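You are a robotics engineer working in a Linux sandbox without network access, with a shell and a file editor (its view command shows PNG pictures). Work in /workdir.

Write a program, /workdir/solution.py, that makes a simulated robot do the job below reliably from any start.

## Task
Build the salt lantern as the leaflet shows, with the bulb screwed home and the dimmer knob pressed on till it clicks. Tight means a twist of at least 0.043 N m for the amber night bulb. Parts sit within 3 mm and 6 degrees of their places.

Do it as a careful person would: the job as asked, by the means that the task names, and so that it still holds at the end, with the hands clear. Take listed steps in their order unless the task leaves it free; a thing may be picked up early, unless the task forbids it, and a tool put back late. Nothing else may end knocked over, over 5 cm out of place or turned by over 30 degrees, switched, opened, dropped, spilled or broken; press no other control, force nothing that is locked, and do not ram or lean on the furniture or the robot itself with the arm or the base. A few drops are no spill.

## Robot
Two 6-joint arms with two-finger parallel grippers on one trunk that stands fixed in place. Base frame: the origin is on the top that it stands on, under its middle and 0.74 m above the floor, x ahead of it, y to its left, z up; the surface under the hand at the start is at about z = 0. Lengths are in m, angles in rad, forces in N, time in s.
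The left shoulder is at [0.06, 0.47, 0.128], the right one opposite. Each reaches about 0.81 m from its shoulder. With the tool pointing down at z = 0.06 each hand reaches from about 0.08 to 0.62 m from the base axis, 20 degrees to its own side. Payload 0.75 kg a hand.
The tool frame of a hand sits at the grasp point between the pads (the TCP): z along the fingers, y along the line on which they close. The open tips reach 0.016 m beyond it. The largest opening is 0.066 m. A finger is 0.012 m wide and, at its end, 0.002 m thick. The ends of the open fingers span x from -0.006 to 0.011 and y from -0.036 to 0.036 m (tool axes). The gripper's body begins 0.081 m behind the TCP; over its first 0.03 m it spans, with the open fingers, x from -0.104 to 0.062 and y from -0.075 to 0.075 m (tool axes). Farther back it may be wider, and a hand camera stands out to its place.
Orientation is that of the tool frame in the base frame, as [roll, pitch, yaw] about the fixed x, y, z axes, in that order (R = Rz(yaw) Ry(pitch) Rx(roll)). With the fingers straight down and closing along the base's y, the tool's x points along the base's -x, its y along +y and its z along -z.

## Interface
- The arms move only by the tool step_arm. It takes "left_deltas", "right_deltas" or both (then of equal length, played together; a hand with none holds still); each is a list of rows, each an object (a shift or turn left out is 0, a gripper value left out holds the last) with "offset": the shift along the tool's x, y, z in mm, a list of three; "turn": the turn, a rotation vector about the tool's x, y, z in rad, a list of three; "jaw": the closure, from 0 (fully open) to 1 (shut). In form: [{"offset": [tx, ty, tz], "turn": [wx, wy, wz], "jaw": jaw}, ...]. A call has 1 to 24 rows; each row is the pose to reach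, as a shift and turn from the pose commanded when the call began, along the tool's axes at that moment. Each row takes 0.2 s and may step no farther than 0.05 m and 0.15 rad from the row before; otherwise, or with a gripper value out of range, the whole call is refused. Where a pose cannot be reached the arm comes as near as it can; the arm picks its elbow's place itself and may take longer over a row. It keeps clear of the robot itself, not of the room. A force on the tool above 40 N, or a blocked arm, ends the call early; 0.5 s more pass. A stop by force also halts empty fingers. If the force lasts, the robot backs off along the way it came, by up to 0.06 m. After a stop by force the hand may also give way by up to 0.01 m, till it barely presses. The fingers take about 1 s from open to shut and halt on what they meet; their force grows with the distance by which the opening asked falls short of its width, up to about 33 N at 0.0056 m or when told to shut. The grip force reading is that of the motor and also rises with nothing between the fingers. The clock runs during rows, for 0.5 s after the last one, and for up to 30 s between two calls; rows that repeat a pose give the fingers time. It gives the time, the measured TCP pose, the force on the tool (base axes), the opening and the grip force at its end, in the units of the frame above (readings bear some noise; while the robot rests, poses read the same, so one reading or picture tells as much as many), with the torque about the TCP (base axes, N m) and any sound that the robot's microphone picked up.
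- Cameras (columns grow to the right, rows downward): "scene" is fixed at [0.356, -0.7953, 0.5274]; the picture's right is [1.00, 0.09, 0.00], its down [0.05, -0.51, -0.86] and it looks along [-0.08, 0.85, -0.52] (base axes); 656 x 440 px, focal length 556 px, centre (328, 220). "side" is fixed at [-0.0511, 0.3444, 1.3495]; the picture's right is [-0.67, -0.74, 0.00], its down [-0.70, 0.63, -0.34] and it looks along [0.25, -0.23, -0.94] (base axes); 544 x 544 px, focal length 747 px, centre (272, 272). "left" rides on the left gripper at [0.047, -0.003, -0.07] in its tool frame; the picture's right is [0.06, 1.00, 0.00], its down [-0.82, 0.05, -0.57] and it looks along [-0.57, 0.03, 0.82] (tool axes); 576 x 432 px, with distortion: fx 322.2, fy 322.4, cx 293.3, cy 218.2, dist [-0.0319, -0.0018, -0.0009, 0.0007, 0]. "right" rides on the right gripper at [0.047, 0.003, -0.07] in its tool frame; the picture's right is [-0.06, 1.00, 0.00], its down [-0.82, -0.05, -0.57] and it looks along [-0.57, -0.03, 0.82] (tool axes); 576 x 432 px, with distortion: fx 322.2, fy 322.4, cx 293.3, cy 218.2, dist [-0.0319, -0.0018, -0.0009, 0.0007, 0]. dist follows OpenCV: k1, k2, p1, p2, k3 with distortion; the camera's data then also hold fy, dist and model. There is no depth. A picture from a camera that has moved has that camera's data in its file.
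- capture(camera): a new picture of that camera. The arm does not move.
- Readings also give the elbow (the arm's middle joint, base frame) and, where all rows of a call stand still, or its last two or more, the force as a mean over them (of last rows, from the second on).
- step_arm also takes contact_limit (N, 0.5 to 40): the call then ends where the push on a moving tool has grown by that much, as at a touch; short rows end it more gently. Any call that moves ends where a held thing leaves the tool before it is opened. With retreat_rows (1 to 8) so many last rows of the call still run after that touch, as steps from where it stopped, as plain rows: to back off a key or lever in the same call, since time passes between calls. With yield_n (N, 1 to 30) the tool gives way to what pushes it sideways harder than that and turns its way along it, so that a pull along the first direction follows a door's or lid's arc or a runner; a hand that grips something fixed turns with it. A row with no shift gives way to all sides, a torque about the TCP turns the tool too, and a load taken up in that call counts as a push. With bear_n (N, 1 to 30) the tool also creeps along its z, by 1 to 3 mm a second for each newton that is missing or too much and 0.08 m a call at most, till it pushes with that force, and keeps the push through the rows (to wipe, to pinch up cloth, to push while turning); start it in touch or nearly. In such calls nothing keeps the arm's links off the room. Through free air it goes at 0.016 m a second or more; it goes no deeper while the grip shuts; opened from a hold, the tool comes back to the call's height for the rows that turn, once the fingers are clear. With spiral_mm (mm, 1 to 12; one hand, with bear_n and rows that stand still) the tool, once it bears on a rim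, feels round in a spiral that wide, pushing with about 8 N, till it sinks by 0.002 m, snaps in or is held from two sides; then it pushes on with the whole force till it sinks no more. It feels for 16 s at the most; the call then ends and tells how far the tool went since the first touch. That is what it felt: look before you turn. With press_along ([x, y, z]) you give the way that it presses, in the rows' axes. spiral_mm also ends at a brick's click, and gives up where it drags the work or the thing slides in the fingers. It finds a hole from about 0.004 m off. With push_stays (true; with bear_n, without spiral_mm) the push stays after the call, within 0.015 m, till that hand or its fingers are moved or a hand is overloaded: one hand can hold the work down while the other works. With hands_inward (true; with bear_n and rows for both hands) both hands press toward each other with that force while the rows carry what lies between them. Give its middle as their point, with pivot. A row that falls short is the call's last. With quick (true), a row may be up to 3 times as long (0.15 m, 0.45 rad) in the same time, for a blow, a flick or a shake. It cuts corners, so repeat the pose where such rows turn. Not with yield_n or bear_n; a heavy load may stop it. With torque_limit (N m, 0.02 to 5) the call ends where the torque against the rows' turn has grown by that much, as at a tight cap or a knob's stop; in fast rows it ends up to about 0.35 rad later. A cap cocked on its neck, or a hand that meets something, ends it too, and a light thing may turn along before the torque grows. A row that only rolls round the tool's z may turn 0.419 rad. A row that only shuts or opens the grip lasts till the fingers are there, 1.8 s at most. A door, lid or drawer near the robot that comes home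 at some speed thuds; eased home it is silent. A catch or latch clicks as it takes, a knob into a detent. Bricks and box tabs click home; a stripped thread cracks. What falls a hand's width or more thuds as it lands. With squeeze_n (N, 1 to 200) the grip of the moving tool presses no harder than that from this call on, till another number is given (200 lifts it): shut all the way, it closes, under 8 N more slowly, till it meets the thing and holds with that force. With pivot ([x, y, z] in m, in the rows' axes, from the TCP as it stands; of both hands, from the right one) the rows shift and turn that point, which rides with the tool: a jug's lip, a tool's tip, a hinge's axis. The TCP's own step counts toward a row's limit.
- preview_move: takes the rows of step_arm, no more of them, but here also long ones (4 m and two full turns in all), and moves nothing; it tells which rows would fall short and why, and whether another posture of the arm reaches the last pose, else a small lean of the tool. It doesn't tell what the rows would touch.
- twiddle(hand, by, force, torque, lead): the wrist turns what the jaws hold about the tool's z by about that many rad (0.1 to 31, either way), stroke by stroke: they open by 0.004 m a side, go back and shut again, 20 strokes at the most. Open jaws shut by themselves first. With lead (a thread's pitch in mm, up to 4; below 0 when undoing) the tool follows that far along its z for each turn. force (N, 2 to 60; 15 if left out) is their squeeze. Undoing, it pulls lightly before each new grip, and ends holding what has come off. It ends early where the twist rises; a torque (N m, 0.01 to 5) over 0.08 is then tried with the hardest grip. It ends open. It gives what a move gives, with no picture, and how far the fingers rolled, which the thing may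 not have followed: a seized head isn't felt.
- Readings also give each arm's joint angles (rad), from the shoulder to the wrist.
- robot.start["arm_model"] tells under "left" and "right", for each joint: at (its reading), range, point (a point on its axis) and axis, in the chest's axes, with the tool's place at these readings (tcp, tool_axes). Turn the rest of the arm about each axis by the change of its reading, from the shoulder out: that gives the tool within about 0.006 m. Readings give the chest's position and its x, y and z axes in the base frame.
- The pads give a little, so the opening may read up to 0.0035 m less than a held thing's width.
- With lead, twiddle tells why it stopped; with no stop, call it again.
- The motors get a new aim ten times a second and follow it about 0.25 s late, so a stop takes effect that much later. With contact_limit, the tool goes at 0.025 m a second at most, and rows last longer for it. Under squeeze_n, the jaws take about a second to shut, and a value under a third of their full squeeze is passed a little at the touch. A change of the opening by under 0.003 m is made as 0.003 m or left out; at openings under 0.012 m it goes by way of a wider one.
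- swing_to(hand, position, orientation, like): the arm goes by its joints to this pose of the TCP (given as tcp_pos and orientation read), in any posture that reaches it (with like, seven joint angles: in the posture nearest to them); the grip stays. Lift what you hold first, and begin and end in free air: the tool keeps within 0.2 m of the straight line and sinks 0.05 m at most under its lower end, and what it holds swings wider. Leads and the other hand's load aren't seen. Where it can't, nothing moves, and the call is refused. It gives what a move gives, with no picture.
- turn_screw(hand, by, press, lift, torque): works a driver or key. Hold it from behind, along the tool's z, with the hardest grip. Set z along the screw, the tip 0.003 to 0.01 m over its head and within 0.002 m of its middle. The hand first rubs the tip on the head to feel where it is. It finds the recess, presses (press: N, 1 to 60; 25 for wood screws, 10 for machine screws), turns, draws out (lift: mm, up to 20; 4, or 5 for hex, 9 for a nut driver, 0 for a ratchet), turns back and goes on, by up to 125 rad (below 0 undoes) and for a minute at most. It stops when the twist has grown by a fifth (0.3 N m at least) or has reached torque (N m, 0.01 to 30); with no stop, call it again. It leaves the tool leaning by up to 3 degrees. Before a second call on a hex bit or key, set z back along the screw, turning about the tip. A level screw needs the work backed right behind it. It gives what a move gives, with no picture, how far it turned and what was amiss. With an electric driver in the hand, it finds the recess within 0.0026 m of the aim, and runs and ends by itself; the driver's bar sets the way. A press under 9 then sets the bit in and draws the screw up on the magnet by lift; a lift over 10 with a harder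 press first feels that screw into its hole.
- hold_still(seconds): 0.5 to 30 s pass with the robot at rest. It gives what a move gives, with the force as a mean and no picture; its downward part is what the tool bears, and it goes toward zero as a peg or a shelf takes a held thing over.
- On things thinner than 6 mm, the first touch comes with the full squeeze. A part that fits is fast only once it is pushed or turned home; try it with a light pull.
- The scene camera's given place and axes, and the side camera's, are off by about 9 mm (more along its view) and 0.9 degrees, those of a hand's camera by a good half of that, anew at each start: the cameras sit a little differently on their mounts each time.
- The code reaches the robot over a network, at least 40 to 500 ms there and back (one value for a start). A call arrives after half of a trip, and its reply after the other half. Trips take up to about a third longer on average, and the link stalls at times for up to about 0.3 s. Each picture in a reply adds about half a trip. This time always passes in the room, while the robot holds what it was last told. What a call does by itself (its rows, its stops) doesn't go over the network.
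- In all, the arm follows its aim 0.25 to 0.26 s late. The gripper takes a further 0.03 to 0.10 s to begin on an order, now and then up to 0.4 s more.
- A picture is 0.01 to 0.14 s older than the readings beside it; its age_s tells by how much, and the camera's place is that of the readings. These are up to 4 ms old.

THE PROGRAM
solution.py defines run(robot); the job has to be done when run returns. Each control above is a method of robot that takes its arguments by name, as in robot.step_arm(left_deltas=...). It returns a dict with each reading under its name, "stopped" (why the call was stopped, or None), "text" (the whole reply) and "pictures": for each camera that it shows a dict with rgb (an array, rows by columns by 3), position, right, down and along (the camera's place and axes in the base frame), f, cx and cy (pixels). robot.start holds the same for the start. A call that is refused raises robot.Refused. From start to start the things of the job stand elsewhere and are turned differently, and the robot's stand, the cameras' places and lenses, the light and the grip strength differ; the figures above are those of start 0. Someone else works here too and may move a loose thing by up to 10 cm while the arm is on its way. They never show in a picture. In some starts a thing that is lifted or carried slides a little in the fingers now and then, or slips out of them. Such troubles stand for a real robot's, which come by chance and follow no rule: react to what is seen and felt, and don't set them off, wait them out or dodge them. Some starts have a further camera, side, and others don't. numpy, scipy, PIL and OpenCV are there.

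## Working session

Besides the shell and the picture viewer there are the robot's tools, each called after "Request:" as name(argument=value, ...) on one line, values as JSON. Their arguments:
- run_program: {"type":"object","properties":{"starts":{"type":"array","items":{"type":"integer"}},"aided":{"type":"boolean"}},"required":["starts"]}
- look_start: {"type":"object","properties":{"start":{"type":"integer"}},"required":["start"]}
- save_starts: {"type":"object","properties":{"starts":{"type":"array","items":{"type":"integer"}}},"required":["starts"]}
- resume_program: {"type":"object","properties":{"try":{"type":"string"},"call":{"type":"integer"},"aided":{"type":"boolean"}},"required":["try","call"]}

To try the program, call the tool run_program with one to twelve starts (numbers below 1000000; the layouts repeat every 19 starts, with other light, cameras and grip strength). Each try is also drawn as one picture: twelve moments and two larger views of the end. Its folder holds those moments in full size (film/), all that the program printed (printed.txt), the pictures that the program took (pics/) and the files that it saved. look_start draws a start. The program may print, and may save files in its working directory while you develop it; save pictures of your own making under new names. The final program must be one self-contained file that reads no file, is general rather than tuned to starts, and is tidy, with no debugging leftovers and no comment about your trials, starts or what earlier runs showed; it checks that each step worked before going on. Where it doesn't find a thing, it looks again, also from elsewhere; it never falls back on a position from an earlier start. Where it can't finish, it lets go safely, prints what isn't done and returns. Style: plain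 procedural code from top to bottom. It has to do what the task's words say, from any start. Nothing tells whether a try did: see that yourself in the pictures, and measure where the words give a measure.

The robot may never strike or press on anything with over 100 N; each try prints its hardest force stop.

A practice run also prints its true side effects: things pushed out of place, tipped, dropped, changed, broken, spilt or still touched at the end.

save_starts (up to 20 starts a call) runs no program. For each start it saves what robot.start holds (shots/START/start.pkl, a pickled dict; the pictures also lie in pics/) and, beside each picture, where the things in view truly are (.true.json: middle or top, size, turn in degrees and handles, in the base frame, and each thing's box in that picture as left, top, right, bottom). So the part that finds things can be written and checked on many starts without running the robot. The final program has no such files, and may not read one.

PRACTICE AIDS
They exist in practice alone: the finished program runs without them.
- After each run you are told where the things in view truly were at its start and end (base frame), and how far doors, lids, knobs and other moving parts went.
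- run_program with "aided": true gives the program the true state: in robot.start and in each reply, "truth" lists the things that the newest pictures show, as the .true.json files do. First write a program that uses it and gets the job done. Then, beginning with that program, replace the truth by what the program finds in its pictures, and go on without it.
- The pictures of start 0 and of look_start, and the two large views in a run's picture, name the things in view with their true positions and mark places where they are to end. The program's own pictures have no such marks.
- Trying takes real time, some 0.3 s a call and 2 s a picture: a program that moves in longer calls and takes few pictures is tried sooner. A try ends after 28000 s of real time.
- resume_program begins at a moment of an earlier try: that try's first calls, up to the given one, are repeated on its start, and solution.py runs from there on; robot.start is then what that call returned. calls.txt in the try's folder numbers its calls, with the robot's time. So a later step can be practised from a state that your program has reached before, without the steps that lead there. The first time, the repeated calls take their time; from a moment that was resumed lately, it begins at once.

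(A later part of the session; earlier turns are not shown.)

```bash
cd /workdir && ls -la . src tools && cat src/a_math.py
```

```text
.:
total 44
drwxr-xr-x  9 agent agent 4096 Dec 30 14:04 .
drwxr-xr-x 22 root  root  4096 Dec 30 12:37 ..
drwxr-xr-x  2 agent agent 4096 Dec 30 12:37 pics
drwxr-xr-x  8 agent agent 4096 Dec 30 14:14 runs
drwxr-xr-x 21 agent agent 4096 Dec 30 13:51 shots
-rw-r--r--  1 agent agent 3843 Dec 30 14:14 solution.py
drwxr-xr-x  2 agent agent 4096 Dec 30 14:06 src
drwxr-xr-x  3 agent agent 4096 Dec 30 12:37 start0
drwxr-xr-x  2 agent agent 4096 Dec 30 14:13 tools
drwxr-xr-x  2 agent agent 4096 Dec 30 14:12 v

src:
total 32
drwxr-xr-x 2 agent agent  4096 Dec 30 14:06 .
drwxr-xr-x 9 agent agent  4096 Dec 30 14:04 ..
-rw-r--r-- 1 agent agent  1409 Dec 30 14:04 a_math.py
-rw-r--r-- 1 agent agent 17254 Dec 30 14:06 b_edges.py

tools:
total 72
drwxr-xr-x 2 agent agent 4096 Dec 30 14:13 .
drwxr-xr-x 9 agent agent 4096 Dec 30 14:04 ..
-rw-r--r-- 1 agent agent 3450 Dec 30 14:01 base.py
-rw-r--r-- 1 agent agent 2393 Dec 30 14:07 bundle.py
-rw-r--r-- 1 agent agent  722 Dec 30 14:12 cal.py
-rw-r--r-- 1 agent agent 2392 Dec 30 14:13 cal2.py
-rw-r--r-- 1 agent agent  741 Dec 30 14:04 ctl.py
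-rw-r--r-- 1 agent agent  346 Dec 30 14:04 data.py
-rw-r--r-- 1 agent agent 1622 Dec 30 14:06 dbg.py
-rw-r--r-- 1 agent agent 3938 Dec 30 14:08 fing.py
-rw-r--r-- 1 agent agent 1959 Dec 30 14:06 g1.py
-rw-r--r-- 1 agent agent 3230 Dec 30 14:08 g2.py
-rw-r--r-- 1 agent agent 4048 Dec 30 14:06 geo.py
-rw-r--r-- 1 agent agent  651 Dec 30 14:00 kin0.py
-rw-r--r-- 1 agent agent  211 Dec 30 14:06 lib.py
-rw-r--r-- 1 agent agent  788 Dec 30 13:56 mont.py
-rw-r--r-- 1 agent agent  805 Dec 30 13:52 starts.py
-rw-r--r-- 1 agent agent  548 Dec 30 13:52 table.py
import numpy as np
import cv2
from scipy.spatial.transform import Rotation

MM = 0.001
DEG = np.pi / 180
UP = np.array([0.0, 0.0, 1.0])


# ---------------------------------------------------------------- poses (4 x 4 matrices)

def unit(v):
    v = np.asarray(v, float)
    return v / (np.linalg.norm(v, axis=-1, keepdims=True) + 1e-12)


def wrap(angle, period=2 * np.pi):
    return (angle + period / 2) % period - period / 2


def rot(vector):
    return cv2.Rodrigues(np.asarray(vector, float))[0]


def rotvec(matrix):
    return Rotation.from_matrix(matrix).as_rotvec()


def pose(position=(0, 0, 0), axes=None):
    out = np.eye(4)
    out[:3, 3] = position
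    if axes is not None:
        out[:3, :3] = axes
    return out


def shift(x=0.0, y=0.0, z=0.0):
    return pose((x, y, z))


def turn(x=0.0, y=0.0, z=0.0):
    return pose(axes=rot((x, y, z)))


def flat(x, y, z, yaw=0.0):
    return pose((x, y, z), rot((0, 0, yaw)))


def inv(T):
    return pose(-T[:3, :3].T @ T[:3, 3], T[:3, :3].T)


def apply(T, points):
    return np.asarray(points, float) @ T[:3, :3].T + T[:3, 3]


def nudge(six):
    return pose(six[:3], rot(six[3:]))


def six_of(T):
    return np.r_[T[:3, 3], rotvec(T[:3, :3])]


def yaw_of(T):
    return np.arctan2(T[1, 0], T[0, 0])


def lean_of(T):
    return np.arccos(np.clip(T[2, 2], -1, 1))


def blend(A, B, part):
    return A @ nudge(six_of(inv(A) @ B) * part)
```

```bash
cd /workdir && cat src/b_edges.py
```

```text
# ---------------------------------------------------------------- shapes: edges to look for, solids that hide them

def edge(a, b, face, other, step=2.5 * MM):
    """Rows of point, tangent and the normals of the two faces that meet there."""
    a, b = np.asarray(a, float), np.asarray(b, float)
    count = int(np.clip(np.linalg.norm(b - a) / step + 0.37, 2, 40))
    part = (np.arange(count)[:, None] + 0.75) / (count + 0.5)
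    return np.hstack([a + part * (b - a), np.tile(np.r_[unit(b - a), face, other], (count, 1))])


def rectangle(x, y, wide, deep):
    return [(x + sx * wide / 2, y + sy * deep / 2) for sx, sy in ((-1, -1), (1, -1), (1, 1), (-1, 1))]


def prism(outline, low, high, step=2.5 * MM, foot=True):
    """The edges of an upright prism whose outline runs anticlockwise."""
    ring = np.array([(x, y, 0.0) for x, y in outline])
    out = unit(np.cross(np.roll(ring, -1, 0) - ring, UP))
    rows = []
    for i, (a, b) in enumerate(zip(ring, np.roll(ring, -1, 0))):
        rows.append(edge(a + high * UP, b + high * UP, UP, out[i], step))
        if foot:
            rows.append(edge(a + low * UP, b + low * UP, -UP, out[i], step))
        if np.cross(out[i - 1], out[i])[2] > 0:
            rows.append(edge(a + low * UP, a + high * UP, out[i - 1], out[i], 1.6 * step))
    return np.vstack(rows)


def pit(outline, z, step=2.5 * MM):
    """The rim of a hole with straight sides."""
    ring = np.array([(x, y, z) for x, y in outline])
    return np.vstack([edge(a, b, UP, UP, step) for a, b in zip(ring, np.roll(ring, -1, 0))])


def circle(x, y, z, radius, count, face=UP, wall=0):
    """A round edge between a level face and an outer (wall 1) or no wall (0)."""
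    angle = (np.arange(count) + 0.5) * 2 * np.pi / count
    out = np.c_[np.cos(angle), np.sin(angle), np.zeros(count)]
    face = np.tile(face, (count, 1))
    return np.hstack([np.array([x, y, z]) + radius * out, np.cross(UP, out), face, out if wall else face])


def lathe(x, y, profile, step=2 * MM):
    """Rows of x, y, z, radius and slope of a turned surface given as (radius, z) from the foot up."""
    rows = []
    for (r0, z0), (r1, z1) in zip(profile, profile[1:]):
        count = max(1, int(np.hypot(r1 - r0, z1 - z0) / step + 0.37))
        for part in (np.arange(count) + 0.5) / count:
            rows.append((x, y, z0 + part * (z1 - z0), r0 + part * (r1 - r0), np.arctan2(r0 - r1, z1 - z0)))
    return np.array(rows)


def block(x, y, wide, deep, low, high, round_=False):
    return (x, y, (low + high) / 2, wide / 2, deep / 2, (high - low) / 2, round_)


def rod(x, y, radius, low, high):
    return block(x, y, 2 * radius, 2 * radius, low, high, True)


def shape(edges, solids, turned=()):
    return {'edges': np.vstack(edges), 'solids': np.array(solids, float).reshape(-1, 7),
            'turned': np.vstack(turned) if len(turned) else np.zeros((0, 5))}


def outline_of(form, eye):
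    """The points and tangents of a shape's edges and contours that face an eye, in the shape's axes."""
    rows = form['edges']
    ray = unit(eye - rows[:, :3])
    a, b = (ray * rows[:, 6:9]).sum(1), (ray * rows[:, 9:12]).sum(1)
    low, high = np.minimum(a, b), np.maximum(a, b)
    rows = rows[(high > 0.04) & ~((low > 0) & (low < 0.09))]
    points, tangents = [rows[:, :3]], [rows[:, 3:6]]
    rings = form['turned']
    if len(rings):
        to_eye = eye - rings[:, :3]
        radius, slope = rings[:, 3], rings[:, 4]
        cosine = (radius - to_eye[:, 2] * np.tan(slope)) / (np.hypot(to_eye[:, 0], to_eye[:, 1]) + 1e-9)
        ok = np.abs(cosine) < 0.999
        for side in (-1, 1):
            angle = np.arctan2(to_eye[ok, 1], to_eye[ok, 0]) + side * np.arccos(cosine[ok])
            out = np.c_[np.cos(angle), np.sin(angle), np.zeros(ok.sum())]
            at = rings[ok, :3] + radius[ok, None] * out
            normal = out * np.cos(slope[ok, None]) + UP * np.sin(slope[ok, None])
            points.append(at)
            tangents.append(unit(np.cross(normal, eye - at)))
    return np.vstack(points), np.vstack(tangents)


def hidden_by(solids, points, eye, grow):
    """Which of the lines from the points to the eye cross one of the solids."""
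    if not len(solids) or not len(points):
        return np.zeros(len(points), bool)
    start = points[:, None, :] - solids[None, :, :3]
    way = (eye - points)[:, None, :] + 1e-12
    half = np.maximum(solids[None, :, 3:6] + grow, 1e-5)
    t0, t1 = (-half - start) / way, (half - start) / way
    enter, leave = np.minimum(t0, t1).max(2), np.maximum(t0, t1).min(2)
    a = (way[..., :2] ** 2).sum(2)
    b = (way[..., :2] * start[..., :2]).sum(2)
    root = b * b - a * ((start[..., :2] ** 2).sum(2) - half[..., 0] ** 2)
    width = np.sqrt(np.maximum(root, 0))
    is_round = solids[None, :, 6] > 0
    enter = np.where(is_round, np.maximum(enter, (-b - width) / a), enter)
    leave = np.where(is_round, np.minimum(leave, (-b + width) / a), leave)
    return (np.maximum(enter, 0) < np.minimum(leave, 1)).any(1)


# ---------------------------------------------------------------- pictures

def make_view(picture):
    rgb = np.asarray(picture['rgb'])
    image = cv2.GaussianBlur(rgb.astype(np.float32), (0, 0), 0.6)
    axes = np.column_stack([picture['right'], picture['down'], picture['along']]).astype(float)
    u, _, v = np.linalg.svd(axes)
    return {'rgb': rgb, 'image': image, 'given': pose(picture['position'], u @ v),
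            'focal': np.array([picture['f'], picture.get('fy', picture['f'])], float),
            'centre': np.array([picture['cx'], picture['cy']], float) - 0.5,
            'dist': np.asarray(picture.get('dist', np.zeros(5)), float),
            'blind': np.zeros(rgb.shape[:2], np.uint8)}


def project(view, points):
    """Pixels of points given in the camera's axes."""
    xy = points[..., :2] / np.maximum(points[..., 2:], 1e-3)
    k1, k2, p1, p2, k3 = view['dist'][:5]
    x, y = xy[..., 0], xy[..., 1]
    r2 = np.minimum(x * x + y * y, 2.0)
    gain = 1 + r2 * (k1 + r2 * (k2 + r2 * k3))
    bent = np.stack([x * gain + 2 * p1 * x * y + p2 * (r2 + 2 * x * x),
                     y * gain + 2 * p2 * x * y + p1 * (r2 + 2 * y * y)], -1)
    return bent * view['focal'] + view['centre']


def rays(view, pixels):
    """Directions, in the camera's axes and at depth one, of pixels."""
    pixels = np.asarray(pixels, float)
    out = np.concatenate([(pixels - view['centre']) / view['focal'], np.ones(pixels.shape[:-1] + (1,))], -1)
    for _ in range(4):
        out[..., :2] += (pixels - project(view, out)) / view['focal']
    return out


def on_level(view, camera, pixels, z):
    way = rays(view, pixels) @ camera[:3, :3].T
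    return camera[:3, 3] + way * ((z - camera[2, 3]) / np.minimum(way[..., 2:], -1e-3))


def in_sight(view, pixels, border=4):
    high, wide = view['blind'].shape
    x, y = np.rint(np.clip(pixels[..., 0], -9, 9999)).astype(int), np.rint(np.clip(pixels[..., 1], -9, 9999)).astype(int)
    inside = (x >= border) & (x < wide - border) & (y >= border) & (y < high - border)
    return inside & (view['blind'][np.clip(y, 0, high - 1), np.clip(x, 0, wide - 1)] == 0)


def sample(image, pixels):
    grid = pixels.astype(np.float32).reshape(len(pixels), -1, 2)
    values = cv2.remap(image, grid[..., 0], grid[..., 1], cv2.INTER_LINEAR, borderMode=cv2.BORDER_REPLICATE)
    return values.reshape(pixels.shape[:-1] + image.shape[2:])


def edge_peaks(view, pixels, normals, reach):
    """Across each expected edge: the offsets of the colour steps within reach, and how clear each is."""
    steps = np.arange(-reach - 2, reach + 3)
    along = np.c_[-normals[:, 1], normals[:, 0]]
    grid = (pixels[:, None, None] + steps[None, :, None, None] * normals[:, None, None]
            + np.array([-1.5, 0, 1.5])[None, None, :, None] * along[:, None, None])
    colours = sample(view['image'], grid)
    line = colours.mean(2)
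    across = np.linalg.norm(line[:, 2:] - line[:, :-2], axis=2) / 2
    sideways = np.linalg.norm(colours[:, 1:-1, 2] - colours[:, 1:-1, 0], axis=2) / 3
    before, here, after = across[:, :-2], across[:, 1:-1], across[:, 2:]
    offsets = steps[2:-2] + np.clip(0.5 * (before - after) / np.minimum(before - 2 * here + after, -1e-6), -0.5, 0.5)
    contrast = np.maximum(here - 1.2, 0) / (line[:, 2:-2].mean(2) + 40)
    clear = contrast ** 2 / (contrast ** 2 + 0.04 ** 2) * np.exp(-(sideways[:, 1:-1] / (0.5 * here + 0.5)) ** 2)
    clear = clear * ((here >= before) & (here > after))
    best = np.argsort(-clear, axis=1)[:, :5]
    return np.take_along_axis(offsets, best, 1), np.take_along_axis(clear, best, 1)


# ---------------------------------------------------------------- fitting shapes to pictures
# A scene maps names to frames. A frame has a pose 'at' in its parent's axes, an expected pose 'guess',
# the doubt of that guess along and about its own axes (0 holds it), and perhaps a shape.

def frame(at, doubt=0.0, form=None, parent=None, use=1.0):
    return {'at': at.copy(), 'guess': at.copy(), 'doubt': np.zeros(6) + doubt, 'form': form,
            'parent': parent, 'use': use}


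def doubt_of(across, along, lean, spin):
    """A doubt from millimetres across and along z, and degrees of lean and of spin about z."""
    return np.array([across * MM, across * MM, along * MM, lean * DEG, lean * DEG, spin * DEG])


def chain(scene, name):
    return [] if name is None else [name] + chain(scene, scene[name]['parent'])


def world_of(scene, name):
    return np.eye(4) if name is None else world_of(scene, scene[name]['parent']) @ scene[name]['at']


def visible_edges(scene, camera_name, view, names=None):
    """For each shape in use: its unhidden edge points (own axes), their pixels and normals in the picture."""
    camera = world_of(scene, camera_name)
    things = {n: inv(camera) @ world_of(scene, n) for n, f in scene.items() if f['form'] is not None}
    found = {}
    for name, T in things.items():
        if (not scene[name]['use']) if names is None else name not in names:
            continue
        points, tangents = outline_of(scene[name]['form'], inv(T)[:3, 3])
        seen = apply(T, points)
        pixels = project(view, seen)
        way = project(view, apply(T, points + tangents * 1e-4)) - pixels
        keep = (seen[:, 2] > 0.02) & in_sight(view, pixels)
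        keep &= np.linalg.norm(way, axis=1) * seen[:, 2] / view['focal'][0] > 0.12e-4
        for other, U in things.items():
            back = inv(U)
            keep[keep] = ~hidden_by(scene[other]['form']['solids'], apply(back, seen[keep]), back[:3, 3],
                                    -0.3 * MM if other == name else scene[other].get('halo', -0.1 * MM))
        if keep.any():
            way = unit(way[keep])
            found[name] = (points[keep], pixels[keep], np.c_[way[:, 1], -way[:, 0]])
    return found


def match(scene, views, reach):
    pairs = []
    for camera_name, view in views.items():
        for name, (points, pixels, normals) in visible_edges(scene, camera_name, view).items():
            offsets, clear = edge_peaks(view, pixels, normals, reach)
            pairs.append({'camera': camera_name, 'name': name, 'points': points, 'normals': normals,
                          'steps': (pixels * normals).sum(1)[:, None] + offsets, 'clear': clear})
    return pairs


def misfit(scene, views, pair, blur):
    """Per edge point: how far the likeliest colour step lies from it, and the belief in that step."""
    camera = world_of(scene, pair['camera'])
    spots = apply(world_of(scene, pair['name']), pair['points'])
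    seen = apply(inv(camera), spots)
    gaps = pair['steps'] - (project(views[pair['camera']], seen) * pair['normals']).sum(1)[:, None]
    odds = pair['clear'] * np.exp(-0.5 * (gaps / blur) ** 2)
    total = odds.sum(1)
    return (odds * gaps).sum(1) / (total + 1e-9), total / (total + 0.15), spots, seen, camera


def fit(scene, views, reaches=(8, 4, 3)):
    """Moves the doubted frames till their shapes' edges lie on the colour steps of the pictures.
    Leaves in each frame its 'support' (the share of its edge points that found a step), the 'count' of
    these points and the 'spread' (covariance) that is left."""
    free = [n for n, f in scene.items() if f['doubt'].any()]
    slot = {n: slice(6 * i, 6 * i + 6) for i, n in enumerate(free)}
    stiffness = np.concatenate([1 / np.maximum(scene[n]['doubt'], 1e-7) ** 2 for n in free] + [np.zeros(0)])
    normal, pairs = np.diag(stiffness), []
    for reach in reaches:
        pairs = match(scene, views, reach)
        for blur in np.geomspace(reach / 2, max(0.8, reach / 5), 4) if free else ():
            normal = np.diag(stiffness)
            pull = -stiffness * np.concatenate([six_of(inv(scene[n]['guess']) @ scene[n]['at']) for n in free])
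            frames = {n: world_of(scene, n) for n in free}
            for pair in pairs:
                gap, belief, spots, seen, camera = misfit(scene, views, pair, blur)
                slope = pair['normals'] * views[pair['camera']]['focal'] / seen[:, 2:]
                slope = np.c_[slope, -(slope * seen[:, :2]).sum(1) / seen[:, 2]] @ camera[:3, :3].T
                rows = np.zeros((len(gap), len(stiffness)))
                for sign, end in ((1, pair['name']), (-1, pair['camera'])):
                    for n in chain(scene, end):
                        if n in slot:
                            R, origin = frames[n][:3, :3], frames[n][:3, 3]
                            rows[:, slot[n]] += sign * np.hstack([slope @ R, np.cross(spots - origin, slope) @ R])
                weight = belief * scene[pair['name']]['use'] / (0.7 + 0.5 * blur) ** 2
                normal += rows.T @ (rows * weight[:, None])
                pull += rows.T @ (weight * gap)
            step = np.linalg.solve(normal, pull)
            for n in free:
                scene[n]['at'] = scene[n]['at'] @ nudge(step[slot[n]])
    spread = np.linalg.inv(normal) if free else None
    for name, f in scene.items():
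        beliefs = [misfit(scene, views, p, 0.9)[1] for p in pairs if name in (p['name'], p['camera'])]
        beliefs = np.concatenate(beliefs + [np.zeros(0)])
        f['count'] = len(beliefs)
        f['support'] = float((beliefs > 0.5).mean()) if len(beliefs) else 0.0
        f['spread'] = spread[slot[name], slot[name]] if name in slot else np.zeros((6, 6))


def edge_maps(view, slack):
    """For eight directions, a picture of how clear an edge of that direction lies within slack pixels."""
    key = ('maps', slack)
    if key not in view:
        smooth = cv2.GaussianBlur(view['image'], (0, 0), 0.8)
        dx, dy = cv2.Sobel(smooth, cv2.CV_32F, 1, 0) / 8, cv2.Sobel(smooth, cv2.CV_32F, 0, 1) / 8
        xx, yy, xy = (dx * dx).sum(2), (dy * dy).sum(2), (dx * dy).sum(2)
        contrast = np.maximum(np.sqrt(xx + yy) - 1, 0) / (smooth.mean(2) + 40)
        clear = contrast ** 2 / (contrast ** 2 + 0.05 ** 2) * (view['blind'] == 0)
        angle = 0.5 * np.arctan2(2 * xy, xx - yy)
        maps = []
        for k in range(8):
            layer = (clear * np.exp(-(wrap(angle - k * np.pi / 8, np.pi) / 0.3) ** 2)).astype(np.float32)
            layer = cv2.dilate(layer, np.ones((slack | 1, slack | 1), np.uint8))
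            layer = cv2.GaussianBlur(layer, (0, 0), 0.4 * slack)
            layer -= cv2.blur(layer, (8 * slack + 15, 8 * slack + 15))
            layer[view['blind'] > 0] = 0
            maps.append(np.pad(layer[1:-1, 1:-1], 1))
        view[key] = np.array(maps)
    return view[key]


def edge_score(view, pixels, normals, slack):
    """The mean clearness of edges at the pixels, over the last axis of points."""
    maps = edge_maps(view, slack)
    bins = np.rint(np.arctan2(normals[..., 1], normals[..., 0]) / (np.pi / 8)).astype(int) % 8
    x = np.clip(pixels[..., 0] + 0.5, 0, maps.shape[2] - 1).astype(int)
    y = np.clip(pixels[..., 1] + 0.5, 0, maps.shape[1] - 1).astype(int)
    return maps[bins, y, x].mean(-1)


def best_few(scores, places, apart, count):
    """The indices of the highest scores whose places lie apart."""
    scores, picks = scores.astype(float), []
    while len(picks) < count and np.isfinite(scores.max()):
        picks.append(int(scores.argmax()))
        scores[np.linalg.norm(places - places[picks[-1]], axis=1) < apart] = -np.inf
    return picks


def camera_guesses(scene, camera_name, view, span, roll, count=3):
    """Turns of a camera, by up to span pixels and roll, that lay the scene's edges on those of its picture."""
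    found = visible_edges(scene, camera_name, view)
    if not found:
        return [np.eye(4)]
    pixels, normals = (np.vstack([f[i] for f in found.values()]) for i in (1, 2))
    every = max(1, len(pixels) // 260)
    ways, normals = rays(view, pixels[::every]), normals[::every]
    steps = np.arange(-span, span + 1, 3) / view['focal'][0]
    rolls = np.linspace(-roll, roll, 2 * int(roll / (1.2 * DEG)) + 1)
    turns = np.stack(np.meshgrid(steps, steps, rolls), -1).reshape(-1, 3)
    scores = np.concatenate([edge_score(view, project(view, ways @ Rotation.from_rotvec(part).as_matrix()), normals, 3)
                             for part in np.array_split(turns, len(turns) // 1000 + 1)])
    return [turn(*turns[i]) for i in best_few(scores, turns * (1, 1, 0.4), 7 / view['focal'][0], count)]
```

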